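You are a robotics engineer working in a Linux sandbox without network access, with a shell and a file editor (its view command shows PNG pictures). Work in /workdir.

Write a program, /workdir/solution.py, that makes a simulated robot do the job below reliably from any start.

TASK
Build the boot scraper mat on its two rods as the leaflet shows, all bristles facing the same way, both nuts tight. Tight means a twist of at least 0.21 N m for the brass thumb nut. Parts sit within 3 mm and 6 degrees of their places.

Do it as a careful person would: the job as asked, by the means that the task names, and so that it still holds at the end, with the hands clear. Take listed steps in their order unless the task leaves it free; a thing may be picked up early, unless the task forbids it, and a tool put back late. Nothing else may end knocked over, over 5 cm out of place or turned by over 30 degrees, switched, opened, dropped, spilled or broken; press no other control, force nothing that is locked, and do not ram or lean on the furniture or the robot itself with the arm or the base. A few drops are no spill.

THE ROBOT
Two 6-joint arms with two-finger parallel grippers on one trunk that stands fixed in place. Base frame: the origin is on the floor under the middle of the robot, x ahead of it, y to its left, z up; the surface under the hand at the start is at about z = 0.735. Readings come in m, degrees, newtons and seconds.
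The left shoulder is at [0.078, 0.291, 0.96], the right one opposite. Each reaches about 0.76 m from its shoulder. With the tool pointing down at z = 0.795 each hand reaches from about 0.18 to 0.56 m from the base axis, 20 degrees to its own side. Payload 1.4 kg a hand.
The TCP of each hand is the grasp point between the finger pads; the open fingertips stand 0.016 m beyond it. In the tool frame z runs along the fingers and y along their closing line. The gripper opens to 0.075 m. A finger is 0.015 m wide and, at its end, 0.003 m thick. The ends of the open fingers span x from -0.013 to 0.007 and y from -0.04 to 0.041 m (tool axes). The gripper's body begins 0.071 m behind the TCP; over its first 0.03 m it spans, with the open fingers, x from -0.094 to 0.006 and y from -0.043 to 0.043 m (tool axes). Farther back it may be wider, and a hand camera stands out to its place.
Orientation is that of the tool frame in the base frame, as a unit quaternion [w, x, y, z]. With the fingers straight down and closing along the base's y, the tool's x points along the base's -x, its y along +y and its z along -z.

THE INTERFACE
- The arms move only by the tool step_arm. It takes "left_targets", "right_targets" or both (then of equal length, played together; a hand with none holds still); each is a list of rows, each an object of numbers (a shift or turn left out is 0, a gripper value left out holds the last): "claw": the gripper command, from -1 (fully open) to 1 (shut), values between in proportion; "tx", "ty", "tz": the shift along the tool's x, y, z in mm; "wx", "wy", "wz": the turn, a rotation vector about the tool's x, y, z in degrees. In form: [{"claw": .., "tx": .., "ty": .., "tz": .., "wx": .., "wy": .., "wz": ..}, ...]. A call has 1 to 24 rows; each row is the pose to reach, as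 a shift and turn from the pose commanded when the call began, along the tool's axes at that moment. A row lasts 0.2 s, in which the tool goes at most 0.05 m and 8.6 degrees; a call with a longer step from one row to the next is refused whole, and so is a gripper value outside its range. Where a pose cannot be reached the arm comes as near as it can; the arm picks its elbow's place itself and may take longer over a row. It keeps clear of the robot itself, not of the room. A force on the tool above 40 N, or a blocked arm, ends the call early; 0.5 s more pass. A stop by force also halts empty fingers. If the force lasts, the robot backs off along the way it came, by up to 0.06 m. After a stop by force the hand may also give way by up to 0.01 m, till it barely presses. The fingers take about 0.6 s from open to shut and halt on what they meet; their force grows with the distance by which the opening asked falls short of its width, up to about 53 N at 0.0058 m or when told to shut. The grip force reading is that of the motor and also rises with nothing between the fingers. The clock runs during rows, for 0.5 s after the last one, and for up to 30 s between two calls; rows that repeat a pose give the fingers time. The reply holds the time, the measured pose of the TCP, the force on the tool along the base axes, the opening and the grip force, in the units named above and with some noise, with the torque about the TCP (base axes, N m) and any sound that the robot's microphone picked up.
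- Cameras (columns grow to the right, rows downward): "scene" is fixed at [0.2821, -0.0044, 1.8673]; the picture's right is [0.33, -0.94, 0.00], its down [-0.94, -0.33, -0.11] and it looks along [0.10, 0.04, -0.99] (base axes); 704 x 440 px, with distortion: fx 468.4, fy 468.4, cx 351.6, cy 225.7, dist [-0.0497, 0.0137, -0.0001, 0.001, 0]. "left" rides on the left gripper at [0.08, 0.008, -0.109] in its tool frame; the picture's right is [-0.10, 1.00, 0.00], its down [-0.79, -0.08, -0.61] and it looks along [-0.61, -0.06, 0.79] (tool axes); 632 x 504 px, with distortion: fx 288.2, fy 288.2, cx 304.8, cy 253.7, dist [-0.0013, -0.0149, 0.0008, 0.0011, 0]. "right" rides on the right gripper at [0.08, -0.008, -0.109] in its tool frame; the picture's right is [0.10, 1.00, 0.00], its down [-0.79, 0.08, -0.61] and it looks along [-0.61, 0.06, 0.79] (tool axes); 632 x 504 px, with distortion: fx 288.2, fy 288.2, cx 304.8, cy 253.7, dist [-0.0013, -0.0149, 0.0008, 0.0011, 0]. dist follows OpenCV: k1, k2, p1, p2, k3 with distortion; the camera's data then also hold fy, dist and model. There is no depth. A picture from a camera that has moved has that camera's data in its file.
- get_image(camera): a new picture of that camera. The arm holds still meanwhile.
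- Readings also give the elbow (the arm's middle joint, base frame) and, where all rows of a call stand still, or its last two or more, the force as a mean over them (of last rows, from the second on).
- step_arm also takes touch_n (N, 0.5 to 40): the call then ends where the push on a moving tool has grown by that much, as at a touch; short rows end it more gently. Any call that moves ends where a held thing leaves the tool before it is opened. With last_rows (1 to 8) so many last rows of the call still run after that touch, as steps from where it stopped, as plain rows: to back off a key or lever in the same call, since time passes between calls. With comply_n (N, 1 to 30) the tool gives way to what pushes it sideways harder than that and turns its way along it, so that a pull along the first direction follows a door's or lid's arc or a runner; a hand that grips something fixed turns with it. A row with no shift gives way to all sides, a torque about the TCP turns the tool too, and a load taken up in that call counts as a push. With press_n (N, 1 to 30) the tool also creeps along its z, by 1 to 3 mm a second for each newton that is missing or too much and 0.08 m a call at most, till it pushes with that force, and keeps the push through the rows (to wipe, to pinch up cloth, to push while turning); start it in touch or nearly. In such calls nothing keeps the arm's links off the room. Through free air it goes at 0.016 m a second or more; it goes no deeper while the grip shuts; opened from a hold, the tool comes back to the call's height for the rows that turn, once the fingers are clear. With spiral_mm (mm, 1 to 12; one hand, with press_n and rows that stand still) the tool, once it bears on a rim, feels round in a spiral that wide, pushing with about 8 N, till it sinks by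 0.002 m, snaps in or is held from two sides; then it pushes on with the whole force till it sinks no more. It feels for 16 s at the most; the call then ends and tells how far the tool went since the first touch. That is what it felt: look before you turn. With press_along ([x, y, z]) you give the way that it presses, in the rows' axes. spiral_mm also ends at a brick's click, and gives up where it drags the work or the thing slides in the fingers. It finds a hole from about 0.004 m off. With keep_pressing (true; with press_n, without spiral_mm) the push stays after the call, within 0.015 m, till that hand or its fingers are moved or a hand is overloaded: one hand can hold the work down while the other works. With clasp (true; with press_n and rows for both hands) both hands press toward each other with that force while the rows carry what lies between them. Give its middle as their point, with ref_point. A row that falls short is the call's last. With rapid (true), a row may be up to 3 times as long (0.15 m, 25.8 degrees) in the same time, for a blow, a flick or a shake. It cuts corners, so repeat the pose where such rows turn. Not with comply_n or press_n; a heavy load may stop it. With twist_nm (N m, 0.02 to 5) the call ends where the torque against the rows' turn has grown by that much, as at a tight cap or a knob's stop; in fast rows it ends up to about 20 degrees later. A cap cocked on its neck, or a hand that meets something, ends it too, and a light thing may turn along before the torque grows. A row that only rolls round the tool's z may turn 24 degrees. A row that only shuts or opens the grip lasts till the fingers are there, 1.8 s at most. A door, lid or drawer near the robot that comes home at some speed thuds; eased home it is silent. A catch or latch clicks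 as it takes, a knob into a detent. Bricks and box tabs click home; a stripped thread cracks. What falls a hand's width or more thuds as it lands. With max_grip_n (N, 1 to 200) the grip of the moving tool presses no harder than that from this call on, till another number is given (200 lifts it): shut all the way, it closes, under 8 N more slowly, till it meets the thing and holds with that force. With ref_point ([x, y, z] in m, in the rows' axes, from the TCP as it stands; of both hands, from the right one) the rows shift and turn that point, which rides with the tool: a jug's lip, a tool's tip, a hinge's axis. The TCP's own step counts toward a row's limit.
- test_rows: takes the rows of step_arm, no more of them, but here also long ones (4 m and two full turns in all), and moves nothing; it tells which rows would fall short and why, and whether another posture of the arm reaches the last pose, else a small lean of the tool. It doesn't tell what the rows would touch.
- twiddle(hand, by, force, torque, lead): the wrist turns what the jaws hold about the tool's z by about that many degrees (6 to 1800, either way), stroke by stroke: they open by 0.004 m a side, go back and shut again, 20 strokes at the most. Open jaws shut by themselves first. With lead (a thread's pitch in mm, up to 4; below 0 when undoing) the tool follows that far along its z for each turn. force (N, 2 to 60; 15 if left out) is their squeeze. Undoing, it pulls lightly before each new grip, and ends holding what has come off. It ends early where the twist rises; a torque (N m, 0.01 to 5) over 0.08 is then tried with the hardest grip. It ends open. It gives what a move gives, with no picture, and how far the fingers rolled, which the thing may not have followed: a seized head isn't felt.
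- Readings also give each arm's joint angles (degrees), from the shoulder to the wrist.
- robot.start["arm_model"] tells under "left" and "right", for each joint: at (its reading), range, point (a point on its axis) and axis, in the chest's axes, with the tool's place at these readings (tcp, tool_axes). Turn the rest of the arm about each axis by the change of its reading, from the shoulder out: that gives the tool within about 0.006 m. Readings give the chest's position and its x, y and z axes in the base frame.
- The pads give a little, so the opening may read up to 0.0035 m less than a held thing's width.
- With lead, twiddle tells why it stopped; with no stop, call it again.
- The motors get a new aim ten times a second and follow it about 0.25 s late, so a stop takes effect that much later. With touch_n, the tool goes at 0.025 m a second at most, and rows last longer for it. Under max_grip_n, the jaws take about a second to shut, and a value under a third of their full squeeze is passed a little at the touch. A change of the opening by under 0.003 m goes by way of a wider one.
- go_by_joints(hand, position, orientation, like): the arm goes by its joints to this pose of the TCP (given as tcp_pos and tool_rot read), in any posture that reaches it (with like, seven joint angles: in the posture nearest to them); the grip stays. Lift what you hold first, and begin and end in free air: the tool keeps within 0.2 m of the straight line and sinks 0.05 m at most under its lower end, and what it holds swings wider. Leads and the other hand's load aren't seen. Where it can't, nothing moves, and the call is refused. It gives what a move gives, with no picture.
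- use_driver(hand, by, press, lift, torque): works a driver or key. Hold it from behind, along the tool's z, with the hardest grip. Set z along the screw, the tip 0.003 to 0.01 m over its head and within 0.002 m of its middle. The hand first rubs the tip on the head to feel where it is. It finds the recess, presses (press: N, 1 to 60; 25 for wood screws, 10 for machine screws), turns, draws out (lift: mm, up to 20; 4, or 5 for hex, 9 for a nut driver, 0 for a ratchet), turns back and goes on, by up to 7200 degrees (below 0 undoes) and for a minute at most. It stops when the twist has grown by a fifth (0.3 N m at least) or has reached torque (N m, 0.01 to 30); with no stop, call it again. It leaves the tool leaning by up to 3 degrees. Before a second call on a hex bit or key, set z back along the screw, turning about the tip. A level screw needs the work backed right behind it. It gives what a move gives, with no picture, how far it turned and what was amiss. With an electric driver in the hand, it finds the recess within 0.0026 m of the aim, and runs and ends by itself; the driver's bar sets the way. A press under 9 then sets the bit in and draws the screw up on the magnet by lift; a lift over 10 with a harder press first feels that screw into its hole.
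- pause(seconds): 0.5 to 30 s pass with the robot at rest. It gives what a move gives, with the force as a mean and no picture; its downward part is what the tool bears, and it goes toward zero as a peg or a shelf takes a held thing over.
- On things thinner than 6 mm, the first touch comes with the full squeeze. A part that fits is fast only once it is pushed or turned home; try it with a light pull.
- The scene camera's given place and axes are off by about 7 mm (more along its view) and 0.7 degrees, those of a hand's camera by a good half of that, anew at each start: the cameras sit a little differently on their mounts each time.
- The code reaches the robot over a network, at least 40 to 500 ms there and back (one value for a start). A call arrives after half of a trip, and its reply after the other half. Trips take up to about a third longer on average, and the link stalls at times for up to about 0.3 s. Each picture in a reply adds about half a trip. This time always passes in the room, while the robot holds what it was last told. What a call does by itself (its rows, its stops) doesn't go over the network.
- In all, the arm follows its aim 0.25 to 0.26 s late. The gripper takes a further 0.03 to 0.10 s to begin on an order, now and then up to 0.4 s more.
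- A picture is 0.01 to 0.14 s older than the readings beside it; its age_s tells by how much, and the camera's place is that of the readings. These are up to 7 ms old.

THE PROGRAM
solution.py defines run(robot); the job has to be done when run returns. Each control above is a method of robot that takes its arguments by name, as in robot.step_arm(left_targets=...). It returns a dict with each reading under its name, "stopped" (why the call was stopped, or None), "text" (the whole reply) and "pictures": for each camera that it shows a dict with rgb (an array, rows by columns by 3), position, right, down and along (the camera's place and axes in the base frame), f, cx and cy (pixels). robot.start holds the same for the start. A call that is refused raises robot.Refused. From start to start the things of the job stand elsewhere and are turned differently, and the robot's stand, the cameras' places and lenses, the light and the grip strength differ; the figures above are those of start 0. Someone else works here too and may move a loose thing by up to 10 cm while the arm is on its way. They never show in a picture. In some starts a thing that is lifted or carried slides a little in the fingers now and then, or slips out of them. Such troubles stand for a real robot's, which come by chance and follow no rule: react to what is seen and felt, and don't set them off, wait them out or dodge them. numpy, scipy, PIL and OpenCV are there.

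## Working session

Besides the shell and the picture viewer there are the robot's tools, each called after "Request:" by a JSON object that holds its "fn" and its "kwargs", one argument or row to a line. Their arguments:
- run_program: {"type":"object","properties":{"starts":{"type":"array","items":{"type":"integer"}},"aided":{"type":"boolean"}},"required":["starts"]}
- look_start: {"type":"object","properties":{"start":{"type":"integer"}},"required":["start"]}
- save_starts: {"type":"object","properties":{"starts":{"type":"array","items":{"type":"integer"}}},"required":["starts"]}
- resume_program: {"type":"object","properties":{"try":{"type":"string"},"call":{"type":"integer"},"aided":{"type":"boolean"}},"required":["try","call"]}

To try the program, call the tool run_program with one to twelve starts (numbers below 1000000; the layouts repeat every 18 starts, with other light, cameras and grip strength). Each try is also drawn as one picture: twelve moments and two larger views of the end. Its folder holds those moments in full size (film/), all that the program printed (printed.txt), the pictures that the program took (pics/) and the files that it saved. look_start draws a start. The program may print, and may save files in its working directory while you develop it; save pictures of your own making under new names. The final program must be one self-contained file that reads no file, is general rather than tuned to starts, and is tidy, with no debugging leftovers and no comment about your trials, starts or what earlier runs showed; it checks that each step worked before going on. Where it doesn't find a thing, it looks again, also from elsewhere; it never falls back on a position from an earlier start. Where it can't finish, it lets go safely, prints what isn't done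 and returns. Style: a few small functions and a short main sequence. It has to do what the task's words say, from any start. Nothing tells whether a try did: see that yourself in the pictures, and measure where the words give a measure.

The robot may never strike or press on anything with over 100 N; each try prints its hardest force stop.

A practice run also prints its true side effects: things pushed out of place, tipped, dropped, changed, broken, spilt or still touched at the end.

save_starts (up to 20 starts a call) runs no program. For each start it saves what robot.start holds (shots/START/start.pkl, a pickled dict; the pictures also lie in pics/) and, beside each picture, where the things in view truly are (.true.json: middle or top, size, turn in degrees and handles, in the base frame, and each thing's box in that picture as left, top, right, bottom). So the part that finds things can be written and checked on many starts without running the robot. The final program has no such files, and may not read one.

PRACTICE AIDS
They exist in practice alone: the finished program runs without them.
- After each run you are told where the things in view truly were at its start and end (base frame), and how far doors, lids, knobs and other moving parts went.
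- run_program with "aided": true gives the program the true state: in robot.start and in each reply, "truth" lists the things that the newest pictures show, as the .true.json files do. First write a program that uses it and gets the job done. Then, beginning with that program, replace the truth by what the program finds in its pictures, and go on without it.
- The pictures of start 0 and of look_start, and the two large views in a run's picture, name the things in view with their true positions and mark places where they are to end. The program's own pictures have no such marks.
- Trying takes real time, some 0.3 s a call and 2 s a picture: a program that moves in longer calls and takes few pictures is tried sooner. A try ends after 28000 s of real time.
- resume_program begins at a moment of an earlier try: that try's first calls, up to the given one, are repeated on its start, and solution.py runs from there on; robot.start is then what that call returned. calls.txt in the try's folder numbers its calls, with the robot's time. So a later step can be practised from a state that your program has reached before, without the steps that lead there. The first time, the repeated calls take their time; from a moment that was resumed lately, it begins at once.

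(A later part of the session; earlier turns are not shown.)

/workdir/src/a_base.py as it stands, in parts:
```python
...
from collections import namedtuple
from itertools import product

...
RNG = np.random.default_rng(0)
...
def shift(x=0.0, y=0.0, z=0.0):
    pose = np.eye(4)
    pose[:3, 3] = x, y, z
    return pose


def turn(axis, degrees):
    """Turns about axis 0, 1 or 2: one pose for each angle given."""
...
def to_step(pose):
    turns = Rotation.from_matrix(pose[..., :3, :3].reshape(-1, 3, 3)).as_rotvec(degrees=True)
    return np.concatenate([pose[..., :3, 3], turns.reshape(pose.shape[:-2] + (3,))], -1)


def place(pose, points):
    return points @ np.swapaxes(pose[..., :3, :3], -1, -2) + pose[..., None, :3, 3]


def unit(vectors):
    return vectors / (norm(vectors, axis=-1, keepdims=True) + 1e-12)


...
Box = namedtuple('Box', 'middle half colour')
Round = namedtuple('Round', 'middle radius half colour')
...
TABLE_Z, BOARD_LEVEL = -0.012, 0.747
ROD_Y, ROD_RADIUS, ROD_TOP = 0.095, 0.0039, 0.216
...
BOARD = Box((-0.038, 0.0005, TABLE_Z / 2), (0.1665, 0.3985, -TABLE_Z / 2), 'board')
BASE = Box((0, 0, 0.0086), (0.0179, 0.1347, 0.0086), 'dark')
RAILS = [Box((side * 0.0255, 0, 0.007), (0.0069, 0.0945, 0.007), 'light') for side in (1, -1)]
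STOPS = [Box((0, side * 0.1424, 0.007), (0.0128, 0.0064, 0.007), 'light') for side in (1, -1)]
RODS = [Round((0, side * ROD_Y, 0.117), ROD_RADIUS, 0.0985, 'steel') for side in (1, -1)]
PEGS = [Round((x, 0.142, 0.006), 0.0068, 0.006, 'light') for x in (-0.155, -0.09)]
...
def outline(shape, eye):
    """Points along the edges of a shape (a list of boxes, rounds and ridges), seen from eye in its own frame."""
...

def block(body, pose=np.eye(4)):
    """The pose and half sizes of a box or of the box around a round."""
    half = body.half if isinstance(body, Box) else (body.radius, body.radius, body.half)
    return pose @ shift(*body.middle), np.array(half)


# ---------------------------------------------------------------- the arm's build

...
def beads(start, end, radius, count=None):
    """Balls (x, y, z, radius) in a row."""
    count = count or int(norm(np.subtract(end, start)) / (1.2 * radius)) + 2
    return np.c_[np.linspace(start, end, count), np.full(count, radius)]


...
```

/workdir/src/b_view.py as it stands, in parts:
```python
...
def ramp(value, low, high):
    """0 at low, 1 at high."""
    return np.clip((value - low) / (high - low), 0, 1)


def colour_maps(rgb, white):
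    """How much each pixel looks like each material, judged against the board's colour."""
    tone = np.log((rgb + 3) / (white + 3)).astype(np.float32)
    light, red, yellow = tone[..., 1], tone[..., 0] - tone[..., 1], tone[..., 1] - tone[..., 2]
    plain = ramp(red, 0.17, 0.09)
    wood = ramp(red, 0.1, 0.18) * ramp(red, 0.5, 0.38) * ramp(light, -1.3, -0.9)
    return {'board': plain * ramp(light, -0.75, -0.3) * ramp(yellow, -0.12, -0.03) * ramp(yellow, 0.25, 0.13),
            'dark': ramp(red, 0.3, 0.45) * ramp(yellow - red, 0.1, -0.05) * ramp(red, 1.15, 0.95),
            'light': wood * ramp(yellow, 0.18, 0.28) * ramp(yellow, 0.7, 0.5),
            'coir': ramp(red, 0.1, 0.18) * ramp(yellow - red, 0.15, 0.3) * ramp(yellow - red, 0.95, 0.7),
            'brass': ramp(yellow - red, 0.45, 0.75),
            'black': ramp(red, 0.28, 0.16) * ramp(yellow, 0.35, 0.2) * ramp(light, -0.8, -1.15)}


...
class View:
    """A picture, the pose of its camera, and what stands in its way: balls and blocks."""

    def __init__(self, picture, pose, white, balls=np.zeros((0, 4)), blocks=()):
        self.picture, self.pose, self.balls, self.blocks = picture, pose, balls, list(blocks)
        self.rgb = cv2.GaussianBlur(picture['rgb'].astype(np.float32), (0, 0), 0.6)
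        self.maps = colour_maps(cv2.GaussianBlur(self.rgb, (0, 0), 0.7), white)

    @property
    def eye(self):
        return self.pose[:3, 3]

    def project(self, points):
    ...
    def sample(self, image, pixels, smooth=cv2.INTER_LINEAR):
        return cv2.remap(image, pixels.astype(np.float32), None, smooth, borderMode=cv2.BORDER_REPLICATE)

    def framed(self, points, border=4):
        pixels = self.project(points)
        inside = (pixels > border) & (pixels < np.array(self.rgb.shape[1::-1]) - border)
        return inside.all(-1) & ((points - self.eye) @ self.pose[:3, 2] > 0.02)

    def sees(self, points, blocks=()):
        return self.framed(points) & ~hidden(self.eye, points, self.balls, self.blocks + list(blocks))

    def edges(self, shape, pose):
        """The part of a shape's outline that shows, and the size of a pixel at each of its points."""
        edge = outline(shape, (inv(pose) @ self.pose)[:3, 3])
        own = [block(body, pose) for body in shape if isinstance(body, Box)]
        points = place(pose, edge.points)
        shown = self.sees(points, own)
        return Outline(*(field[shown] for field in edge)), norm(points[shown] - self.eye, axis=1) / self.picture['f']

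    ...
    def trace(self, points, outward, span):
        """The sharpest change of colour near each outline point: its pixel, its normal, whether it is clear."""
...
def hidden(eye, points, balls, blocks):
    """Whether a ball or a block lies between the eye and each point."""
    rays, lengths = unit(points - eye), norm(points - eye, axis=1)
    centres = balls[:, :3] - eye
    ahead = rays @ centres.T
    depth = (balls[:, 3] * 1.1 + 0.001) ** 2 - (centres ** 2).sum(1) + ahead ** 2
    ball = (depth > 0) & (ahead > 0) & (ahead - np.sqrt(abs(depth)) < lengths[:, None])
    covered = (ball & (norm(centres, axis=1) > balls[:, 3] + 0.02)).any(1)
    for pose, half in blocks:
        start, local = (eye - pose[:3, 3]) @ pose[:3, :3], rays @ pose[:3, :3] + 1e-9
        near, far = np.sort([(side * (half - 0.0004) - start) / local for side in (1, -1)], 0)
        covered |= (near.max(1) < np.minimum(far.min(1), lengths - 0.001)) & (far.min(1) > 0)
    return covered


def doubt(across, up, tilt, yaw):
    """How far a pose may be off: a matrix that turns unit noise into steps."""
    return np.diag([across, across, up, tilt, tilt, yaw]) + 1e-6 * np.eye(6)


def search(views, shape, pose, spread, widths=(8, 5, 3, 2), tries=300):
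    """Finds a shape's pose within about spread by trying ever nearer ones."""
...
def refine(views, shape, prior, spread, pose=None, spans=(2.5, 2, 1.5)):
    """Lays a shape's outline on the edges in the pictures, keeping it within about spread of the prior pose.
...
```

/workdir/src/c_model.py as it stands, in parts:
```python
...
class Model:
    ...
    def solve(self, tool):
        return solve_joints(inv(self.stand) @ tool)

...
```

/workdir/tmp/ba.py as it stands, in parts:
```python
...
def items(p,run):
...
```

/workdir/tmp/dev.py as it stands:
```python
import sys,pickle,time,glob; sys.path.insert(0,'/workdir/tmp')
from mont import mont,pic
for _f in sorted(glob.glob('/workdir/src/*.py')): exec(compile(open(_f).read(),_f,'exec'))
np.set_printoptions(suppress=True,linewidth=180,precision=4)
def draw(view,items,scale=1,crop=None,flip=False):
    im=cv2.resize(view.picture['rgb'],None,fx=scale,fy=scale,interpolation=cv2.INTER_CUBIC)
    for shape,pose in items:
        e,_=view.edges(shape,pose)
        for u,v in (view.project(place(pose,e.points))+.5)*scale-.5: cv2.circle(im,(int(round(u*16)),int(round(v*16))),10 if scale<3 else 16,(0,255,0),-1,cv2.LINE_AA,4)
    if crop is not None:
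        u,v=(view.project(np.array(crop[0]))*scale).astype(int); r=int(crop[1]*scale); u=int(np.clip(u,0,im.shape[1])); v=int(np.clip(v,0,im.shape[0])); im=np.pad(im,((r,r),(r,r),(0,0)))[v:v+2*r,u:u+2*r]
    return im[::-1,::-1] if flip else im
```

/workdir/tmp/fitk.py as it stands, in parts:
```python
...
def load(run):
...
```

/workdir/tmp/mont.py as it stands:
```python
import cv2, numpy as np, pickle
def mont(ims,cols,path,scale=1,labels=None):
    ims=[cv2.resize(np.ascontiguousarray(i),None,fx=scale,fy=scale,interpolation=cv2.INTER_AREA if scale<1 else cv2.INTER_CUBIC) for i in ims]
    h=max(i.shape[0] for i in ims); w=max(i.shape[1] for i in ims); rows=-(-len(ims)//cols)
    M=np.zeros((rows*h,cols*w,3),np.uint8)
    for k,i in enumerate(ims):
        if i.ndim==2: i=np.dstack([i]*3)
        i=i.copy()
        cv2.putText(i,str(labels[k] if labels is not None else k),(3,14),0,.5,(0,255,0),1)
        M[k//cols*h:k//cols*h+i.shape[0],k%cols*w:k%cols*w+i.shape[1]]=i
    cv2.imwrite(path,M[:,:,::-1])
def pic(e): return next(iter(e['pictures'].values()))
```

```bash
cd /workdir && python3 - <<'E'
s=open('src/a_base.py').read()
s=s.replace("ROD_RADIUS, 0.0985, 'steel')","ROD_RADIUS, 0.0985, 'any')")
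a=s.index('def block('); b=s.index("# ---------------------------------------------------------------- the arm's build")
s=s[:a]+'''def blocks_of(shape, pose=np.eye(4)):
    """A shape's solid bodies, each as a pose, half sizes and a radius by which it is wider all round."""
    return [(pose @ shift(*body.middle), np.array(body.half), 0.0) if isinstance(body, Box) else
            (pose @ shift(*body.middle), np.array([0, 0, body.half]), body.radius)
            for body in shape if not isinstance(body, Ridge) and body.half]


def gap_to_blocks(balls, blocks):
    """For each set of balls, the least distance to the blocks, up to 0.06 m."""
    flat = balls.reshape(-1, 4)
    gaps = np.full(len(flat), 0.06)
    low, high = flat[:, :3].T - flat[:, 3] - 0.06, flat[:, :3].T + flat[:, 3] + 0.06
    for pose, half, radius in blocks:
        reach = abs(pose[:3, :3]) @ half + radius
        near = np.flatnonzero(low[2] < pose[2, 3] + reach[2])
        for axis in (0, 1):
            near = near[(low[axis, near] < pose[axis, 3] + reach[axis]) & (high[axis, near] > pose[axis, 3] - reach[axis])]
        x, y, z = np.maximum(abs((flat[near, :3] - pose[:3, 3]) @ pose[:3, :3]) - half, 0).T
        gaps[near] = np.minimum(gaps[near], np.hypot(np.maximum(np.hypot(x, y) - radius, 0), z) - flat[near, 3])
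    return gaps.reshape(balls.shape[:-1]).min(-1)


def gap_to_balls(balls, others):
    """For each set of balls, the least distance to the other balls."""
    balls, others = balls.astype(np.float32), others.astype(np.float32)
    squares = (balls[..., :3] ** 2).sum(-1)[..., None] + (others[..., :3] ** 2).sum(-1)[..., None, :]
    apart = np.sqrt(abs(squares - 2 * balls[..., :3] @ np.swapaxes(others[..., :3], -1, -2)))
    return ((apart - others[..., None, :, 3]).min(-1) - balls[..., 3]).min(-1)


def place_balls(pose, balls):
    centres = place(pose, balls[:, :3])
    return np.concatenate([centres, np.broadcast_to(balls[:, 3:], centres.shape[:-1] + (1,))], -1)


'''+s[b:]
open('src/a_base.py','w').write(s)

s=open('src/b_view.py').read()
s=s.replace("""            'brass': ramp""","""            'steel': plain * ramp(yellow, -0.03, -0.09) * ramp(light, -0.9, -0.6),
            'brass': ramp""")
s=s.replace("""    return {'board'""","""    return {'board'""")
s=s.replace('''    def __init__(self, picture, pose, white, balls=np.zeros((0, 4)), blocks=()):
        self.picture, self.pose, self.balls, self.blocks = picture, pose, balls, list(blocks)
        self.rgb = cv2.GaussianBlur(picture['rgb'].astype(np.float32), (0, 0), 0.6)
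        self.maps = colour_maps(cv2.GaussianBlur(self.rgb, (0, 0), 0.7), white)
''','''    def __init__(self, picture, pose, white=None, balls=np.zeros((0, 4)), blocks=()):
        self.picture, self.pose, self.balls, self.blocks = picture, pose, balls, list(blocks)
        self.rgb = cv2.GaussianBlur(picture['rgb'].astype(np.float32), (0, 0), 0.6)
        self.white = self.board_colour() if white is None else white
        self.maps = colour_maps(cv2.GaussianBlur(self.rgb, (0, 0), 0.7), self.white)

    def board_colour(self):
        """The board is the brighter part of what shows where it should lie."""
        points = RNG.uniform((-0.18, -0.3, 0), (0.1, 0.3, 0), (3000, 3))
        colours = self.sample(self.rgb, self.project(points[None, self.sees(points) | (np.arange(3000) == 0)]))[0]
        return np.median(colours[colours[:, 1] >= np.percentile(colours[:, 1], 50)], axis=0)

    def behind(self, blocks):
        view = copy(self)
        view.blocks = blocks
        return view
''')
s=s.replace("own = [block(body, pose) for body in shape if isinstance(body, Box)]","own = blocks_of([body for body in shape if isinstance(body, Box)], pose)")
s=s.replace('''    for pose, half in blocks:
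''','''    for pose, half, radius in blocks:
        half = half + [0.9 * radius, 0.9 * radius, 0]
''')
s+='''

def match(views, shape, pose):
    """The mean step in colour across a shape's outline, from 0 to 1, and how much of the outline shows."""
    seen = [(view, *view.edges(shape, pose)) for view in views]
    shown = sum(edge.weight[edge.colour != ''].sum() for _, edge, _ in seen)
    return sum(view.contrast(edge, pixel, pose[None], 2)[0] for view, edge, pixel in seen) / max(shown, 1), shown


CELL = 0.0025
GROUND = np.stack(np.meshgrid(np.arange(-0.42, 0.3, CELL), np.arange(-0.7, 0.7, CELL), 0.01, indexing='ij'), -1)[:, :, 0]


def top_view(views):
    """The views' colour maps laid on the board's plane and blended, the nearer and steeper ones counting more."""
    plan, total = {}, 1e-3
    for view in views:
        coarse = GROUND[2::4, 2::4]
        rays = view.eye - coarse
        worth = view.sees(coarse.reshape(-1, 3)).reshape(coarse.shape[:2]) * rays[..., 2] ** 2 / norm(rays, axis=2) ** 4
        worth = cv2.resize(cv2.erode(worth, np.ones((2, 2))), GROUND.shape[1::-1]).astype(np.float32)
        pixels, total = view.project(GROUND), total + worth
        plan = {colour: plan.get(colour, 0) + worth * view.sample(image, pixels) for colour, image in view.maps.items()}
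    return {colour: image / total for colour, image in plan.items()}


def likely_places(plan, shape, yaws, count):
    """The poses at which the top view looks most like the shape."""
    size = int(max(norm(pose[:2, 3]) + norm(half[:2]) + radius for pose, half, radius in blocks_of(shape)) / CELL) + 9
    window = np.stack(np.meshgrid(*[np.arange(-size, size + 1) * CELL] * 2, 0, indexing='ij'), -1)[:, :, 0]
    scores = []
    for yaw in yaws:
        gaps = {}
        for body in (body for body in shape if body.half):
            (pose, half, radius), = blocks_of([body], turn(2, yaw))
            gap = norm(np.maximum(abs(place(inv(pose), window)) - half, 0)[..., :2], axis=2) - radius
            gaps[body.colour] = np.minimum(gaps.get(body.colour, 1), gap)
        nearest = np.min(list(gaps.values()), axis=0)
        rim = (nearest > 0.006) & (nearest < 0.018)
        scores.append(sum(cv2.filter2D(plan[colour], -1, (gap <= 0) / (gap <= 0).sum() - rim / rim.sum())
                          for colour, gap in gaps.items()) / len(gaps))
    best, which = np.max(scores, axis=0), np.argmax(scores, axis=0)
    peaks = np.argwhere((best == cv2.dilate(best, np.ones((9, 9)))) & (best > 0.1))
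    peaks = sorted(map(tuple, peaks), key=lambda peak: -best[peak])[:count]
    return [shift(*GROUND[peak][:2]) @ turn(2, yaws[which[peak]]) for peak in peaks]
'''
open('src/b_view.py','w').write(s)
s=open('src/a_base.py').read()
s=s.replace("from itertools import product","from copy import copy\nfrom itertools import product")
open('src/a_base.py','w').write(s)
E
cat > src/d_parts.py <<'E'


# ---------------------------------------------------------------- the parts

Kind = namedtuple('Kind', 'name count shape height width long')

HOLE = 0.0045
SLAT = Kind('slat', 3, [BASE] + [Round((0, y, 0.0174), HOLE, 0, '') for y in (ROD_Y, -ROD_Y)], 0.018, 0.036, True)
BAR = Kind('bristle bar', 3, [Box((0.002, 0, 0.0107), (0.016, 0.1347, 0.0107), 'light'),
                              Box((-0.0212, 0, 0.011), (0.0072, 0.13, 0.0087), 'coir')]
           + [Round((0, y, 0.0216), HOLE, 0, '') for y in (ROD_Y, -ROD_Y)], 0.022, 0.046, True)
SPACER = Kind('spacer', 8, [Round((0, 0, 0.0078), 0.01175, 0.0074, 'black'), Round((0, 0, 0.0155), HOLE, 0, '')],
              0.016, 0.024, False)
WASHER = Kind('washer', 2, [Round((0, 0, 0.001), 0.01175, 0.001, 'steel'), Round((0, 0, 0.002), 0.0043, 0, '')],
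              0.002, 0.024, False)
NUT = Kind('nut', 2, [Round((0, 0, 0.0105), 0.0147, 0.0045, 'brass'), Round((0, 0, 0.015), 0.0035, 0, '')],
           0.015, 0.03, False)
KINDS = (BAR, SLAT, SPACER, NUT, WASHER)
CRADLE = [BASE] + RAILS + STOPS


class Part:
    """A part, with its pose: the origin is under its middle, a long part lies along y, bristles to -x."""

    def __init__(self, kind, pose):
        self.kind, self.pose, self.placed = kind, pose, False

    def blocks(self):
        return blocks_of(self.kind.shape, self.pose)

    def balls(self):
        """Balls that fill it, in its own frame."""
        if self.kind.long:
            middle = 0.018 - self.kind.width / 2
            return np.vstack([beads((middle + x, -0.125, self.kind.height / 2), (middle + x, 0.125, self.kind.height / 2),
                                    self.kind.height / 2, 14) for x in np.array([-0.5, 0.5]) * (self.kind.width - self.kind.height)])
        radius = min(self.kind.height / 2, 0.006)
        rim = place(turn(2, np.arange(0, 360, 45)), np.array([[self.kind.width / 2 - radius, 0, self.kind.height / 2]]))[:, 0]
        return np.c_[rim, np.full(8, radius)]


def ground_under(point):
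    """The height of what lies under a point: a peg, the board or the table."""
    if min(norm(point[:2] - peg.middle[:2]) for peg in PEGS) < 0.008:
        return 0.012
    return 0.0 if (abs(point[:2] - BOARD.middle[:2]) < BOARD.half[:2]).all() else TABLE_Z


def lying_doubt(kind, across):
    """How far the pose of a part that lies about may be off; a long one may lie over the board's edge."""
    return np.diag([across, across, 0.005, 2.5, 6, 400 * across]) if kind.long else doubt(across, 0.001, 1.5, 0)


def best_views(views, kind, pose, count):
    """The views that show most of a part."""
    def worth(view):
        edge, pixel = view.edges(kind.shape, pose)
        return (edge.weight / pixel).sum() * (1 + unit(view.eye - pose[:3, 3])[2])
    return sorted(views, key=worth, reverse=True)[:count]


def find_parts(views, kind, count, known):
    """Finds up to count parts of a kind that lie about, apart from the known parts."""
    yaws = np.arange(0, 360 if kind is BAR else 180, 5) if kind.long else [0]
    guesses = likely_places(top_view(views), kind.shape, yaws, 2 * count + 4)
    if kind is WASHER:
        guesses = [shift(*peg.middle[:2]) for peg in PEGS] + guesses
    taken = blocks_of(CRADLE) + [block for part in known for block in part.blocks()]
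    found = []
    for guess in guesses:
        guess = shift(z=ground_under(guess[:3, 3])) @ guess
        chosen = best_views(views, kind, guess, 4)
        pose = search(chosen, kind.shape, guess, lying_doubt(kind, 0.008), (4, 3, 2), 150)
        fit = refine(chosen, kind.shape, pose, lying_doubt(kind, 0.004))
        contrast, shown = match(chosen, kind.shape, fit.pose)
        found.append((contrast * fit.support * (shown > 20), Part(kind, fit.pose), contrast, fit.support))
    parts = []
    for merit, part, contrast, support in sorted(found, key=lambda entry: -entry[0]):
        clear = gap_to_blocks(place_balls(part.pose, part.balls()), taken) > -0.45 * min(kind.height, 0.012)
        DEBUG(kind.name, round(merit, 2), round(contrast, 2), round(support, 2), clear, (to_step(part.pose) * [1e3, 1e3, 1e3, 1, 1, 1]).round(1))
        if merit > 0.15 and clear and len(parts) < count:
            parts.append(part)
            taken += part.blocks()
    return parts
E
cat > src/a_debug.py <<'E'
def DEBUG(*a): print(*a)
E
cat > tmp/g8.py <<'E'
from dev import *
P,poses=pickle.load(open('tmp/ba.pkl','rb')); D=pickle.load(open('tmp/views.pkl','rb'))
for run in ('004_start0','004_start3'):
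    t=time.time()
    V=[View(p,T,None,B,blocks_of(CRADLE)) for (p,_,B,r,i,hh,read),T in zip(D,poses) if r==run and T[2,3]>.25][::2]
    print(len(V),[v.white.round() for v in V][::3])
    parts=[]
    for k in KINDS: parts+=find_parts(V,k,k.count,parts)
    print(time.time()-t,len(parts))
m=top_view(V)
mont([(np.dstack([m['dark']+m['light']+m['brass'],m['board']*.5+m['light']*.7+m['brass']+m['coir']+m['steel']*.3,m['black']+m['board']*.5+m['steel']*.7]).clip(0,1)*255).astype('u1')[::-1,::-1]],1,'tmp/a.png',2)
E
python3 tmp/g8.py
```

```text
7 [array([151., 132., 101.], dtype=float32), array([150., 130., 100.], dtype=float32), array([164., 149., 115.], dtype=float32)]
bristle bar 0.5 0.69 0.72 True [-35.8 366.7   1.6  -2.6   2.7  90.3]
bristle bar 0.46 0.67 0.68 True [-35.5 290.    0.8  -4.2   4.5  90.1]
bristle bar 0.44 0.72 0.61 True [-35.1 213.6  -0.9  -8.2   8.5  90.4]
bristle bar 0.13 0.28 0.44 False [-35.  176.8   1.4   5.1   8.5 -88.5]
bristle bar 0.03 0.09 0.31 True [276.2 644.7  -7.7  -3.5   6.   90.2]
bristle bar 0.03 0.1 0.28 True [269.  649.2  -8.3  -4.4   7.2  89.8]
bristle bar 0.02 0.08 0.31 True [259.6 650.9 -10.7   0.4   4.   90.7]
bristle bar 0.02 0.07 0.31 True [254.4 650.6 -10.2   0.5   2.3  89.3]
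bristle bar 0.02 0.08 0.28 True [272.7 644.8  -8.5  -0.    2.8  90.4]
bristle bar 0.02 0.08 0.24 True [264.3 648.8  -9.3  -0.3   3.3  90.1]
slat 0.2 0.25 0.81 True [ -34.9 -210.    -0.1    0.4   -0.5   89.9]
slat 0.18 0.23 0.78 True [ -35.3 -279.2    0.7    0.3    0.    89.6]
slat 0.1 0.23 0.44 True [ -24.9 -390.2    0.     6.2   -3.3   82.5]
slat 0.02 0.08 0.23 True [282.  460.1  -9.5  -3.9   8.6  89.3]
slat 0.02 0.08 0.22 True [280.  459.6  -8.6  -2.6   7.8  90.1]
slat 0.02 0.08 0.21 True [285.1 460.7  -9.9  -2.7   6.3  89.3]
slat 0.01 0.08 0.18 True [277.7 458.1  -7.1  -1.1   6.2  90. ]
slat 0.01 0.08 0.17 True [278.5 458.8  -7.8  -2.1   7.3  89.9]
slat 0.01 0.08 0.17 True [270.4 461.8 -11.1  -4.7   6.5  89.8]
slat 0.01 0.08 0.15 True [269.2 461.  -10.5  -4.3   5.6  89.6]
spacer 0.91 0.92 0.99 True [-71.3  17.   -0.4   0.4  -0.5  -0. ]
spacer 0.89 0.94 0.95 True [-201.4  105.9    0.     0.7   -0.5   -0. ]
spacer 0.89 0.95 0.94 True [-195.3   37.9   -0.3    0.1   -0.3    0. ]
spacer 0.87 0.92 0.95 True [-163.2  -16.1   -0.4    0.    -0.6    0. ]
spacer 0.85 0.87 0.98 True [-107.2  -61.1   -0.5    0.1   -0.8   -0. ]
spacer 0.84 0.87 0.98 True [-157.1  -81.1   -0.5   -0.    -0.8    0. ]
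spacer 0.75 0.83 0.91 True [59.7 83.1 -0.4 -0.1  0.3  0. ]
spacer 0.65 0.65 1.0 True [-198.  -226.3   -0.8    0.5   -0.8   -0. ]
spacer 0.18 0.52 0.34 True [117.5 546.  -10.8   0.7  -0.7   0. ]
spacer 0.18 0.57 0.31 True [143.1 725.   -9.1  -0.   -0.6   0. ]
spacer 0.17 0.35 0.5 True [185.7 520.4 -11.7  -0.3  -0.1   0. ]
spacer 0.16 0.55 0.3 True [-330.6  624.   -11.5   -0.    -0.1   -0. ]
spacer 0.15 0.31 0.48 True [-294.9 -515.2  -11.4    0.3    0.1    0. ]
spacer 0.14 0.39 0.35 True [-426.5 -361.5  -11.6    0.3    0.5    0. ]
spacer 0.11 0.23 0.49 True [159.4 542.8 -11.2   0.1   0.1  -0. ]
spacer 0.07 0.35 0.2 True [-332.9  -35.1  -12.    -0.     0.2   -0. ]
spacer 0.05 0.31 0.16 True [-254.1  492.2  -11.4    0.    -0.1   -0. ]
spacer 0.04 0.23 0.19 True [-253.1  380.8  -11.7    0.1   -0.1   -0. ]
spacer 0.03 0.25 0.13 True [-339.7   63.3  -12.1   -0.3    0.6    0. ]
spacer 0.03 0.05 0.63 True [244.3 610.  -11.4   0.9  -0.7   0. ]
nut 0.55 0.7 0.79 True [50.8 30.  -0.  -0.4  0.2  0. ]
nut 0.33 0.43 0.75 True [ -53.6 -336.4    0.6    0.1   -0.    -0. ]
nut 0.24 0.48 0.5 True [-306.6 -573.   -10.9    0.5    0.2   -0. ]
nut 0.24 0.48 0.5 True [-307.1 -576.9  -12.1   -0.1    0.2    0. ]
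nut 0.12 0.43 0.28 True [-316.  -682.3  -11.7   -0.4   -0.6   -0. ]
nut 0.12 0.24 0.48 True [-312.5 -645.2  -11.9    0.2   -0.    -0. ]
nut 0.11 0.31 0.37 True [-235.4 -587.9  -11.5   -0.2    0.8    0. ]
nut 0.06 0.16 0.37 True [-255.6 -495.7  -10.1    0.6    0.6   -0. ]
washer 0.11 0.26 0.43 True [ 276.5 -143.4  -11.2   -0.5    0.4    0. ]
washer 0.11 0.44 0.24 True [-211.  -218.3  -11.6    0.2   -0.1    0. ]
washer 0.1 0.37 0.28 True [-209.7 -262.5  -11.7   -0.1    0.    -0. ]
washer 0.1 0.25 0.39 True [278.9   7.6 -12.9  -0.6  -1.   -0. ]
washer 0.07 0.26 0.28 True [ 289.2 -152.   -11.4   -0.2    0.3   -0. ]
washer 0.06 0.29 0.22 True [302.2 -70.9 -11.2  -0.5   0.1   0. ]
washer 0.06 0.28 0.2 True [292.6 -67.1 -11.5   0.2  -0.2   0. ]
washer 0.04 0.06 0.65 True [-155.1  141.7   12.    -0.3   -0.3   -0. ]
washer 0.04 0.25 0.15 True [-342.4 -581.7  -11.8   -0.7   -0.2    0. ]
washer 0.01 0.02 0.69 True [-90.  141.9  11.9   0.2   0.3  -0. ]
8.055607080459595 15
13 [array([165., 146., 113.], dtype=float32), array([165., 142., 110.], dtype=float32), array([131., 112.,  86.], dtype=float32), array([148., 134., 107.], dtype=float32), array([155., 139., 111.], dtype=float32)]
bristle bar 0.42 0.56 0.74 True [-56.5 408.2  -0.6  -9.   -6.4 -71.9]
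bristle bar 0.39 0.78 0.5 True [-32.3 214.4  -3.7 -10.7   9.7  89.3]
bristle bar 0.37 0.53 0.71 True [-73.1 296.7   0.9  -1.6  -1.4 -88.3]
bristle bar 0.13 0.36 0.36 False [-36.8 181.9  -5.2  11.1  12.7 -89. ]
bristle bar 0.05 0.15 0.35 True [266.4 659.5  -9.6  -8.3  17.9  94.8]
bristle bar 0.05 0.15 0.35 True [270.2 664.5 -11.5  -5.3  16.   94.2]
bristle bar 0.05 0.14 0.35 True [268.8 664.1 -11.5  -4.4  15.7  93.2]
bristle bar 0.05 0.14 0.36 True [266.4 662.1 -10.5  -4.5  14.8  93.5]
bristle bar 0.05 0.14 0.35 True [264.7 661.5  -9.3  -4.3  15.3  95.2]
bristle bar 0.05 0.14 0.34 True [258.4 660.2  -8.3  -7.7  16.3  94.9]
slat 0.21 0.22 0.95 True [ -32.9 -441.5   -5.     0.2   -5.2  148.6]
slat 0.2 0.25 0.79 True [ -29.4 -211.4   -1.5    2.6    1.5   87.5]
slat 0.03 0.18 0.15 True [299.7 452.9  -4.9   8.2   3.4  93.6]
slat 0.03 0.19 0.14 True [300.3 451.9  -4.4  10.3   2.7  94. ]
slat 0.02 0.19 0.13 True [304.8 452.3  -4.9   8.    4.   92.8]
slat 0.02 0.19 0.13 True [305.1 451.   -4.5   9.3   2.6  93.4]
slat 0.02 0.16 0.15 True [292.9 446.   -0.3  11.6   0.5  88.5]
slat 0.02 0.17 0.13 True [297.3 451.1  -4.2  13.2   2.1  91.6]
slat 0.02 0.19 0.12 True [298.4 452.3  -4.8  14.9   1.6  91.6]
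slat 0.02 0.2 0.1 True [298.8 442.2   0.4  13.2   2.4  89. ]
spacer 0.87 0.9 0.97 True [-197.2  140.1   -0.4    0.4   -0.7    0. ]
spacer 0.85 0.89 0.96 True [ 65.1 154.1  -0.6  -0.2   0.4   0. ]
spacer 0.81 0.82 0.98 True [-99.3 -94.1  -0.6   0.2   0.3  -0. ]
spacer 0.8 0.81 0.98 True [-130.1  -30.    -0.5    0.5   -0.8    0. ]
spacer 0.79 0.8 1.0 True [-189.3  -40.    -0.5    0.4   -0.2    0. ]
spacer 0.6 0.69 0.86 True [ 55.7 -68.   -0.6  -0.3   0.6   0. ]
spacer 0.55 0.64 0.86 True [  59.4 -118.1   -0.3    0.3    1.    -0. ]
spacer 0.52 0.63 0.82 True [-200.3 -195.3   -9.1    0.2    0.2   -0. ]
spacer 0.11 0.24 0.48 True [240.9 609.5 -10.2  -0.5   0.7   0. ]
spacer 0.09 0.33 0.28 True [116.9 473.9 -11.   -0.1   0.4   0. ]
spacer 0.08 0.33 0.25 True [153.2 463.5 -12.8   0.7  -0.8   0. ]
spacer 0.08 0.2 0.37 True [188.8 520.1 -10.    0.3  -0.1   0. ]
spacer 0.06 0.16 0.38 True [224.4 643.8 -10.7  -1.4   0.   -0. ]
spacer 0.06 0.24 0.24 True [ 48.5 414.6 -11.8   0.2   0.7   0. ]
spacer 0.05 0.29 0.19 True [110.5 544.  -10.9  -0.8   0.3  -0. ]
spacer 0.04 0.31 0.13 True [-234.8  155.7  -12.2   -0.3   -1.2    0. ]
spacer 0.03 0.21 0.15 True [-321.   305.5  -11.5   -0.1   -0.    -0. ]
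spacer 0.03 0.26 0.12 True [-234.6  258.1  -11.7    0.1   -1.2   -0. ]
spacer 0.03 0.24 0.12 True [-236.6  160.7  -12.    -0.5   -0.7   -0. ]
spacer 0.03 0.27 0.1 True [124.6 715.1 -11.6  -0.4   0.3   0. ]
nut 0.65 0.69 0.94 True [-63.6  -2.2   0.   -0.5   0.4   0. ]
nut 0.59 0.71 0.83 True [-189.1   40.8   -0.2   -0.6   -0.7    0. ]
nut 0.1 0.27 0.37 True [-370.7 -704.2  -12.1   -0.3    0.3    0. ]
nut 0.09 0.22 0.41 True [-361.3 -587.5  -14.7   -0.4    0.5    0. ]
nut 0.09 0.25 0.35 True [-361.5 -579.5  -12.4    0.5    0.5    0. ]
nut 0.08 0.28 0.29 True [-372.3 -696.7  -10.1    0.    -0.3   -0. ]
nut 0.07 0.19 0.35 True [-360.  -504.7  -11.5    1.7    0.3   -0. ]
nut 0.06 0.24 0.23 True [-250.7 -563.8  -11.4    0.1    0.    -0. ]
washer 0.17 0.58 0.3 True [ -95.3 -599.8  -10.7    0.4    1.4    0. ]
washer 0.12 0.39 0.31 True [-212.2 -177.3  -10.8    0.1   -0.7    0. ]
washer 0.1 0.12 0.79 True [-90.1 141.9  12.   -0.6  -0.4  -0. ]
washer 0.09 0.33 0.28 True [-214.5 -216.6  -12.2   -0.1   -0.2    0. ]
washer 0.09 0.12 0.7 True [-155.2  141.9   12.     0.7   -0.4   -0. ]
washer 0.08 0.22 0.37 True [253.1 -48.5 -12.3  -0.1   0.5  -0. ]
washer 0.07 0.32 0.21 True [-212.   318.8  -12.4    0.5    0.1   -0. ]
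washer 0.07 0.15 0.44 True [ 239.1 -114.3  -12.1   -0.3    0.5   -0. ]
washer 0.06 0.38 0.17 True [-212.1  208.2  -12.2    0.4    0.8   -0. ]
washer 0.05 0.31 0.17 True [-212.6  166.5  -11.5    0.4   -0.3    0. ]
11.918849229812622 16
```

```bash
cd /workdir && cat > tmp/g9.py <<'E'
from dev import *
P,poses=pickle.load(open('tmp/ba.pkl','rb')); D=pickle.load(open('tmp/views.pkl','rb')); TR=pickle.load(open('tmp/truth.pkl','rb'))
def tpose(s,t):
    x0,y0,_=TR[s]; T=shift(t['centre'][0]-x0,t['centre'][1]-y0,t['foot_top_z'][0]-.747)@turn(2,t['yaw']+90)
    return T@shift(.0048) if 'bar' in t['name'] else T
ims=[]
for run,s in (('004_start0',0),('004_start3',3)):
  for hand in ('left','right'):
    V=[View(p,T,None,B,blocks_of(CRADLE)) for (p,_,B,r,i,hh,read),T in zip(D,poses) if r==run and hh==hand]
    W=np.median([v.white for v in V],0); S={}
    def add(k,T,lo,hi,n=None):
        for v in V:
            X=place(T,RNG.uniform(lo,hi,(60,3))); ok=v.sees(X)
            if n is not None: ok&=unit(v.eye-X)@(T[:3,:3]@n)>.35
            if ok.any():
                t=np.log((v.sample(v.rgb,v.project(X[None,ok]))[0]+3)/(W+3)); S.setdefault(k,[]).append(np.c_[t[:,1],t[:,0]-t[:,1],t[:,1]-t[:,2]])
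    for t in TR[s][2]:
        if t['tilt']: continue
        T=tpose(s,t)
        if 'slat' in t['name']: add('slat',T,(-.014,-.08,.018),(.014,.08,.018)); add('slatside',T,(.018,-.1,.005),(.018,.1,.014),[1,0,0]); add('slatside',T,(-.018,-.1,.005),(-.018,.1,.014),[-1,0,0]); add('slatend',T,(-.014,.135,.004),(.014,.135,.014),[0,1,0])
        if 'bar' in t['name']: add('bar',T,(-.009,-.08,.022),(.014,.08,.022)); add('coir',T,(-.026,-.1,.02),(-.016,.1,.02)); add('barend',T,(-.01,.135,.004),(.014,.135,.018),[0,1,0]); add('barside',T,(.018,-.1,.005),(.018,.1,.018),[1,0,0])
        if 'spacer' in t['name']: add('spacer',T,(.007,-.003,.016),(.009,.003,.016))
        if 'washer' in t['name']: add('washer',T,(.007,-.003,.002),(.009,.003,.002))
    add('board',np.eye(4),(.08,-.35,0),(.12,.1,0)); add('table',np.eye(4),(.135,-.35,-.012),(.15,.1,-.012)); add('rail',np.eye(4),(-.03,-.09,.014),(-.021,.09,.014))
    add('nut',shift(.0508,.03,0) if s==0 else shift(-.0636,-.002),(.006,-.005,.015),(.011,.005,.015))
    print(run,hand,W)
    for k,a in S.items(): a=np.vstack(a); print('  %-9s'%k,' | '.join(' '.join('%5.2f'%x for x in np.percentile(c,[5,50,95])) for c in a.T))
    if hand=='left':
        t=[t for t in TR[s][2] if 'bar' in t['name'] and not t['tilt']]; t=min(t,key=lambda t:t['centre'][1]); T=tpose(s,t)
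        for e in (1,-1):
            p=place(T,np.array([[0,e*.11,.01]])); c=sorted([v for v in V if v.sees(p)[0] and v.framed(p,25)[0]],key=lambda v:norm(v.eye-p))
            for v in c[:2]: r=.05*288/((p[0]-v.eye)@v.pose[:3,2]); ims.append(cv2.resize(draw(v,[(BAR.shape,T)],4,(p[0],r),True),(330,330)))
mont(ims,4,'tmp/a.png')
E
python3 tmp/g9.py
```

```text
004_start0 left [150.8614 130.0601  99.6083]
  bar       -0.64 -0.38 -0.10 |  0.22  0.26  0.31 |  0.30  0.34  0.43
  coir      -0.80 -0.47 -0.22 |  0.26  0.32  0.37 |  0.50  0.64  0.81
  barend    -0.74 -0.61 -0.45 |  0.23  0.25  0.28 |  0.30  0.35  0.43
  spacer    -1.48 -1.23 -0.74 | -0.03  0.01  0.05 | -0.14 -0.10 -0.02
  slat      -1.04 -0.76 -0.49 |  0.26  0.36  0.42 |  0.08  0.20  0.30
  slatside  -2.05 -1.80 -1.20 |  0.32  0.40  0.49 |  0.22  0.35  0.49
  slatend   -1.11 -0.92 -0.71 |  0.28  0.33  0.37 |  0.08  0.15  0.23
  washer    -0.48 -0.40 -0.20 |  0.01  0.03  0.05 | -0.06 -0.01  0.01
  board     -1.62 -0.10  0.10 | -0.02  0.01  0.38 | -0.01  0.01  0.26
  table     -0.90 -0.34  0.04 | -0.03 -0.00  0.29 | -0.11 -0.02  0.14
  rail      -0.48 -0.19 -0.06 |  0.22  0.23  0.25 |  0.26  0.30  0.34
  nut       -0.53 -0.47 -0.40 |  0.07  0.26  0.29 |  0.05  0.88  1.26
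004_start0 right [150.9066 134.4566 103.1647]
  bar       -0.55 -0.31 -0.15 |  0.21  0.26  0.31 |  0.24  0.34  0.44
  coir      -0.73 -0.41 -0.23 |  0.25  0.31  0.35 |  0.46  0.58  0.72
  barend    -0.81 -0.66 -0.48 |  0.22  0.25  0.28 |  0.29  0.35  0.41
  spacer    -1.56 -1.34 -1.17 | -0.02  0.01  0.05 | -0.13 -0.09  0.02
  slat      -0.99 -0.83 -0.69 |  0.05  0.39  0.43 | -0.07  0.23  0.32
  slatside  -2.02 -1.72 -1.42 |  0.17  0.35  0.44 |  0.06  0.28  0.38
  slatend   -1.34 -1.12 -0.91 |  0.33  0.38  0.42 |  0.14  0.23  0.31
  washer    -0.60 -0.46 -0.38 |  0.02  0.03  0.06 | -0.04 -0.01  0.02
  board     -1.25 -0.00  0.16 | -0.02 -0.01  0.31 | -0.10 -0.01  0.18
  table     -1.03 -0.15  0.15 | -0.03 -0.02  0.29 | -0.13 -0.03  0.13
  rail      -0.45 -0.23 -0.11 |  0.21  0.24  0.25 |  0.26  0.30  0.32
  nut       -0.99 -0.60 -0.45 | -0.01  0.27  0.30 | -0.13  1.04  1.30
004_start3 left [147.446  127.5767  98.5385]
  bar       -0.54 -0.18  0.02 |  0.20  0.23  0.30 |  0.28  0.32  0.43
  coir      -0.68 -0.30 -0.09 |  0.22  0.29  0.34 |  0.43  0.59  0.76
  barend    -0.71 -0.47 -0.26 |  0.22  0.24  0.27 |  0.29  0.34  0.41
  spacer    -1.34 -1.12 -0.73 | -0.04  0.01  0.04 | -0.16 -0.04  0.05
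  slat      -1.11 -0.97 -0.78 |  0.29  0.35  0.40 |  0.12  0.20  0.29
  slatside  -2.06 -1.87 -1.65 |  0.31  0.39  0.45 |  0.26  0.36  0.46
  slatend   -1.14 -0.98 -0.82 |  0.29  0.34  0.38 |  0.10  0.18  0.25
  barside   -1.07 -0.53 -0.18 | -0.03  0.25  0.32 | -0.12  0.34  0.47
  washer    -0.41 -0.31 -0.24 | -0.01  0.01  0.03 | -0.05 -0.03 -0.00
  board     -1.54 -0.04  0.16 | -0.03 -0.01  0.35 | -0.03 -0.00  0.27
  table     -0.86 -0.15  0.13 | -0.04 -0.03  0.20 | -0.12 -0.04  0.08
  rail      -0.35 -0.16 -0.04 |  0.20  0.22  0.24 |  0.24  0.28  0.31
  nut       -0.55 -0.47 -0.34 |  0.22  0.26  0.28 |  0.72  1.09  1.30
004_start3 right [169.8669 153.0532 122.4455]
  bar       -0.74 -0.44 -0.26 |  0.23  0.26  0.33 |  0.29  0.34  0.47
  coir      -0.78 -0.55 -0.32 |  0.23  0.31  0.35 |  0.35  0.58  0.70
  barend    -0.96 -0.71 -0.52 |  0.22  0.27  0.29 |  0.27  0.34  0.42
  spacer    -1.60 -1.20 -0.50 | -0.01  0.02  0.07 | -0.13 -0.05  0.04
  slat      -0.92 -0.73 -0.58 |  0.32  0.39  0.43 |  0.12  0.21  0.30
  slatside  -1.82 -1.55 -1.38 |  0.26  0.31  0.37 |  0.15  0.22  0.30
  slatend   -1.07 -0.91 -0.77 |  0.27  0.35  0.40 |  0.07  0.17  0.26
  barside   -1.12 -0.70 -0.41 |  0.25  0.28  0.32 |  0.29  0.36  0.46
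  washer    -0.66 -0.55 -0.44 |  0.03  0.05  0.07 | -0.02 -0.00  0.03
  board     -1.22  0.02  0.20 | -0.01 -0.00  0.36 | -0.03 -0.01  0.19
  table     -0.61 -0.05  0.19 | -0.02 -0.01  0.13 | -0.11 -0.03  0.04
  rail      -0.40 -0.21 -0.07 |  0.21  0.24  0.25 |  0.26  0.30  0.32
  nut       -0.78 -0.64 -0.49 |  0.25  0.28  0.30 |  0.60  1.14  1.27
```

View /workdir/tmp/a.png

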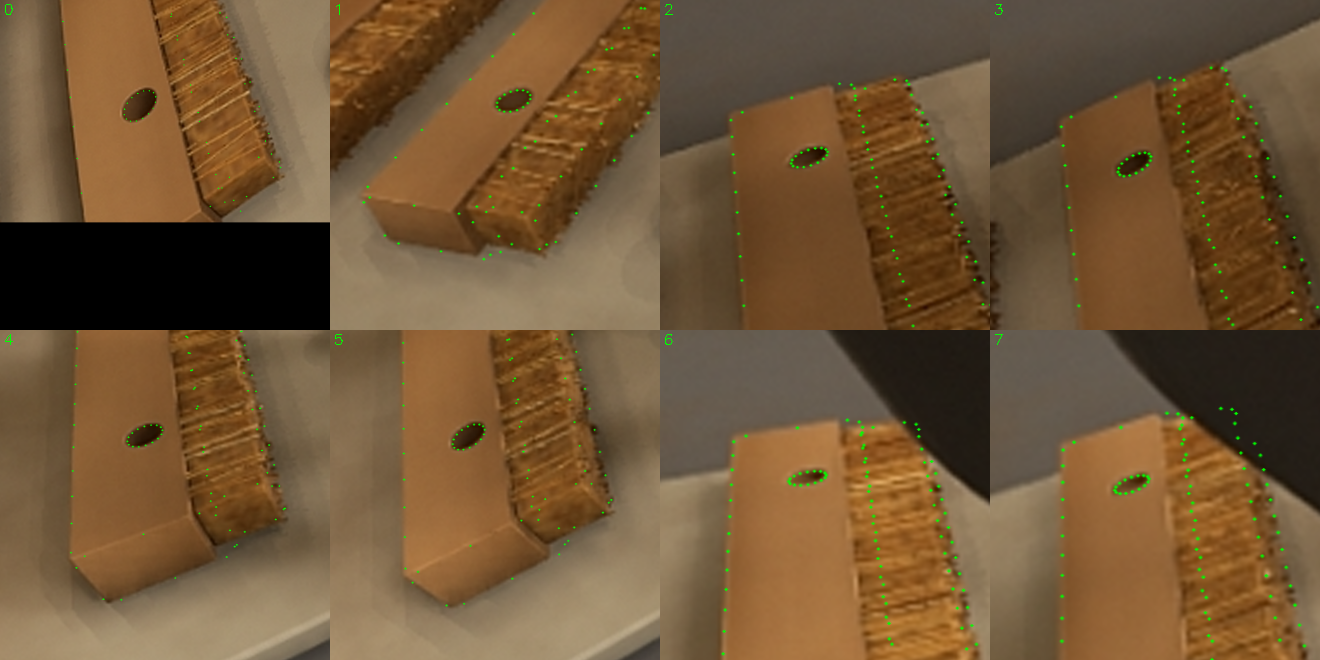

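```bash
cd /workdir && cat > tmp/ba2.py <<'E'
from dev import *
def fitdims(P,make,obs,spans=(3,2,1.5,1.5),sig=.004):
    K=list(P)
    for span in spans:
        H=np.eye(len(K))/sig**2; b=np.zeros(len(K))
        for v,T in obs:
            eye=(inv(T)@v.pose)[:3,3]; sh=make(type('G',(),P)); e=outline(sh,eye); X=place(T,e.points)
            ok=v.sees(X,blocks_of([x for x in sh if isinstance(x,Box)],T))
            if ok.sum()<3: continue
            px,n,cl=v.trace(X[ok],e.outward[ok]@T[:3,:3].T,span); f=lambda Y:((v.project(Y[ok])-px)*n).sum(1)
            m=f(X); w=e.weight[ok]*cl/np.sqrt(1+(m/(.25*span))**2); J=[]
            for k in K:
                Y=place(T,outline(make(type('G',(),{**P,k:P[k]+1e-7})),eye).points); J.append((f(Y)-m)/1e-7 if Y.shape==X.shape else 0*m)
            J=np.array(J).T*w[:,None]; H+=J.T@J; b+=J.T@(m*w)
        for k,x in zip(K,-np.linalg.solve(H,b)): P[k]+=x
        print({k:round(float(P[k])*1e3,2) for k in K})
def box(x0,x1,y0,y1,z0,z1,c): return Box(((x0+x1)/2,(y0+y1)/2,(z0+z1)/2),(abs(x1-x0)/2,abs(y1-y0)/2,(z1-z0)/2),c)
if __name__=='__main__':
    _,poses=pickle.load(open('tmp/ba.pkl','rb')); D=pickle.load(open('tmp/views.pkl','rb')); TR=pickle.load(open('tmp/truth.pkl','rb'))
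    obs=[]
    for run,s in (('004_start0',0),('004_start3',3)):
        x0,y0,ts=TR[s]; Ts=[shift(t['centre'][0]-x0,t['centre'][1]-y0,0)@turn(2,t['yaw']+90)@shift(.005) for t in ts if 'bar' in t['name'] and not t['tilt']]
        for (p,_,B,r,i,hh,read),C in zip(D,poses):
            if r==run:
                v=View(p,C,np.ones(3)*130,B); obs+=[(v.behind([b for U in Ts if U is not T for b in blocks_of(BAR.shape,U)]),T) for T in Ts if norm(v.eye-T[:3,3])<.5]
    print(len(obs))
    fitdims(dict(w0=-.008,w1=.018,wy=.1347,wz=.0215,c0=-.027,cy=.131,cz0=.004,cz1=.018,hx=0.,hy=.095,hr=.0045,hz=.022),lambda g:[box(g.w0,g.w1,-g.wy,g.wy,0,g.wz,'light'),box(g.c0,g.w0,-g.cy,g.cy,g.cz0,g.cz1,'coir')]+[Round((g.hx,s*g.hy,g.hz),g.hr,0,'') for s in (1,-1)],obs)
E
python3 tmp/ba2.py
```

```text
99
{'w0': -8.39, 'w1': 17.95, 'wy': 134.61, 'wz': 21.81, 'c0': -27.23, 'cy': 131.13, 'cz0': 2.98, 'cz1': 18.82, 'hx': -0.11, 'hy': 94.94, 'hr': 4.58, 'hz': 21.87}
{'w0': -8.56, 'w1': 17.91, 'wy': 134.58, 'wz': 21.87, 'c0': -27.36, 'cy': 131.19, 'cz0': 2.44, 'cz1': 19.12, 'hx': -0.15, 'hy': 94.91, 'hr': 4.6, 'hz': 21.86}
{'w0': -8.65, 'w1': 17.89, 'wy': 134.55, 'wz': 21.89, 'c0': -27.44, 'cy': 131.27, 'cz0': 2.25, 'cz1': 19.24, 'hx': -0.17, 'hy': 94.9, 'hr': 4.61, 'hz': 21.86}
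{'w0': -8.71, 'w1': 17.88, 'wy': 134.54, 'wz': 21.9, 'c0': -27.5, 'cy': 131.31, 'cz0': 2.15, 'cz1': 19.32, 'hx': -0.18, 'hy': 94.9, 'hr': 4.61, 'hz': 21.86}
```

```bash
cd /workdir && cat tmp/e2.py tmp/fr.py; cat runs/005_start0/calls.txt | head -12 | cut -c1-200; cat tmp/f2.py
```

```text
def run(robot):
    A={h:Arm(robot,h) for h in SIDE}; l,r=A['left'],A['right']
    rng=np.random.default_rng(1)
    park={h:(np.array([.25,.42*SIDE[h],1.03]),tool(0,15)) for h in SIDE}
    for h in SIDE: A[h].line(A[h].p+[0,0,.04],tool(0,10)); A[h].joints(*park[h])
    l.joints([.36,.10,1.06],tool(-75,62))
    for name,R,p in (('side',tool(0,20),[.40,-.13,1.03]),('front',tool(90,35),[.36,-.08,1.05]),('hor',tool(10,90)@rz(90),[.44,-.14,1.03]),('hor2',tool(10,90),[.44,-.14,1.06])):
        print(name,margin('right',p,R))
        r.joints(p,R)
        for c in (-1,1):
            r.line(r.p,claw=c,hold=4); l.last=r.last; l.snap(name+str(c)); r.snap('self'+str(c))
    r.line(r.p,claw=-1,hold=4)
    l.joints(*park['left'])
    r.joints([.42,-.13,1.04],tool(25,38))
    for k in range(3): r.snap('still')
    F=[]
    def rec(tag): F.append((tag,r.p.copy(),r.R.copy(),{k:v for k,v in r.last.items() if k not in('pictures','truth')}))
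    for k in range(3): r.last=robot.pause(seconds=1); rec('pause')
    q0=ik('right',r.p,r.R)
    for d in list(range(0,12))+list(range(12,-12,-1))+list(range(-12,1)):
        r.step([fk('right',q0+d*.12*np.array([1,1,-1,1,1,1]))]); rec('ramp')
    for k in range(30):
        r.line(fk('right',q0)[0]+rng.normal(0,.004,3),fk('right',q0)[1]); rec('rand')
        if k%5==0: r.last=robot.pause(seconds=1); rec('pause')
    for k in range(12):
        q=q0+rng.normal(0,2,6); r.line(*fk('right',q)); rec('pre')
        amp=np.array([.5,1.4,1.4,.8,.8,.8])*np.array([1,1,-1,1,1,1])
        n=(12,20)[k%2]
        r.step([fk('right',q+amp*(1-i/n)*(1 if i%4<2 else -1)) for i in range(n)]+[fk('right',q)]); rec('dither')
    pickle.dump(F,open('fr.pkl','wb')); save()
import sys; sys.path.insert(0,'tmp')
from fitk import *
for run in sys.argv[1:]:
    L=pickle.load(open(run+'/log.pkl','rb'))
    for h in SIDE:
        E=[e for e in L if e['h']==h and e['tag']=='cal']
        qc=np.array([ik(h,*e['cmd']) for e in E]); q=np.array([ik(h,*pose(e['read'],h)) for e in E]); qj=np.array([q6(e['read'],h) for e in E])
        d=np.diff(qc,axis=0); lag=(qc-q)[1:]; g=np.array([grav(h,a) for a in q[1:]])
        print(run,h,'q noise',(q-qj).std(0).round(2))
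        for j in range(6):
            k=np.abs(d[:,j])>2; A=np.c_[np.sign(d[k,j]),np.ones(k.sum())]; x=np.linalg.lstsq(A,lag[k,j],rcond=None)[0]
            print('  j',j,x.round(2),(lag[k,j]-A@x).std().round(2),end=';')
        print()
1 1.1 s step_arm
2 3.4 s step_arm
3 4.6 s step_arm
4 7.3 s step_arm
5 10.5 s step_arm
6 13.4 s step_arm
7 15.3 s step_arm
8 15.6 s get_image
9 16.1 s get_image
10 18.5 s step_arm
11 18.8 s get_image
12 19.3 s get_image
import sys; sys.path.insert(0,'tmp')
from fitk import *
F=pickle.load(open('runs/005_start0/fr.pkl','rb')); L=pickle.load(open('runs/005_start0/log.pkl','rb'))
for e in L[-3:]: print(pic(e)['position'],pic(e)['along'],pic(e)['right'])
q0=None
for i,(tag,p,R,r) in enumerate(F):
    qc=ik('right',p,R); q=q6(r,'right')
    if q0 is None: q0=qc
    if tag=='ramp' and i%3: continue
    if tag=='rand' and i>66: continue
    if tag=='pre': continue
    print(tag,(qc-q0).round(1),(q-q0).round(1) if tag=='ramp' else (qc-q).round(1),((pose(r,'right')[0]-p)*1e3).round(1))
mont([pic(e)['rgb'] for e in L if e['h']=='left'][:8]+[pic(L[3])['rgb']],3,'tmp/a.png',.8)
```

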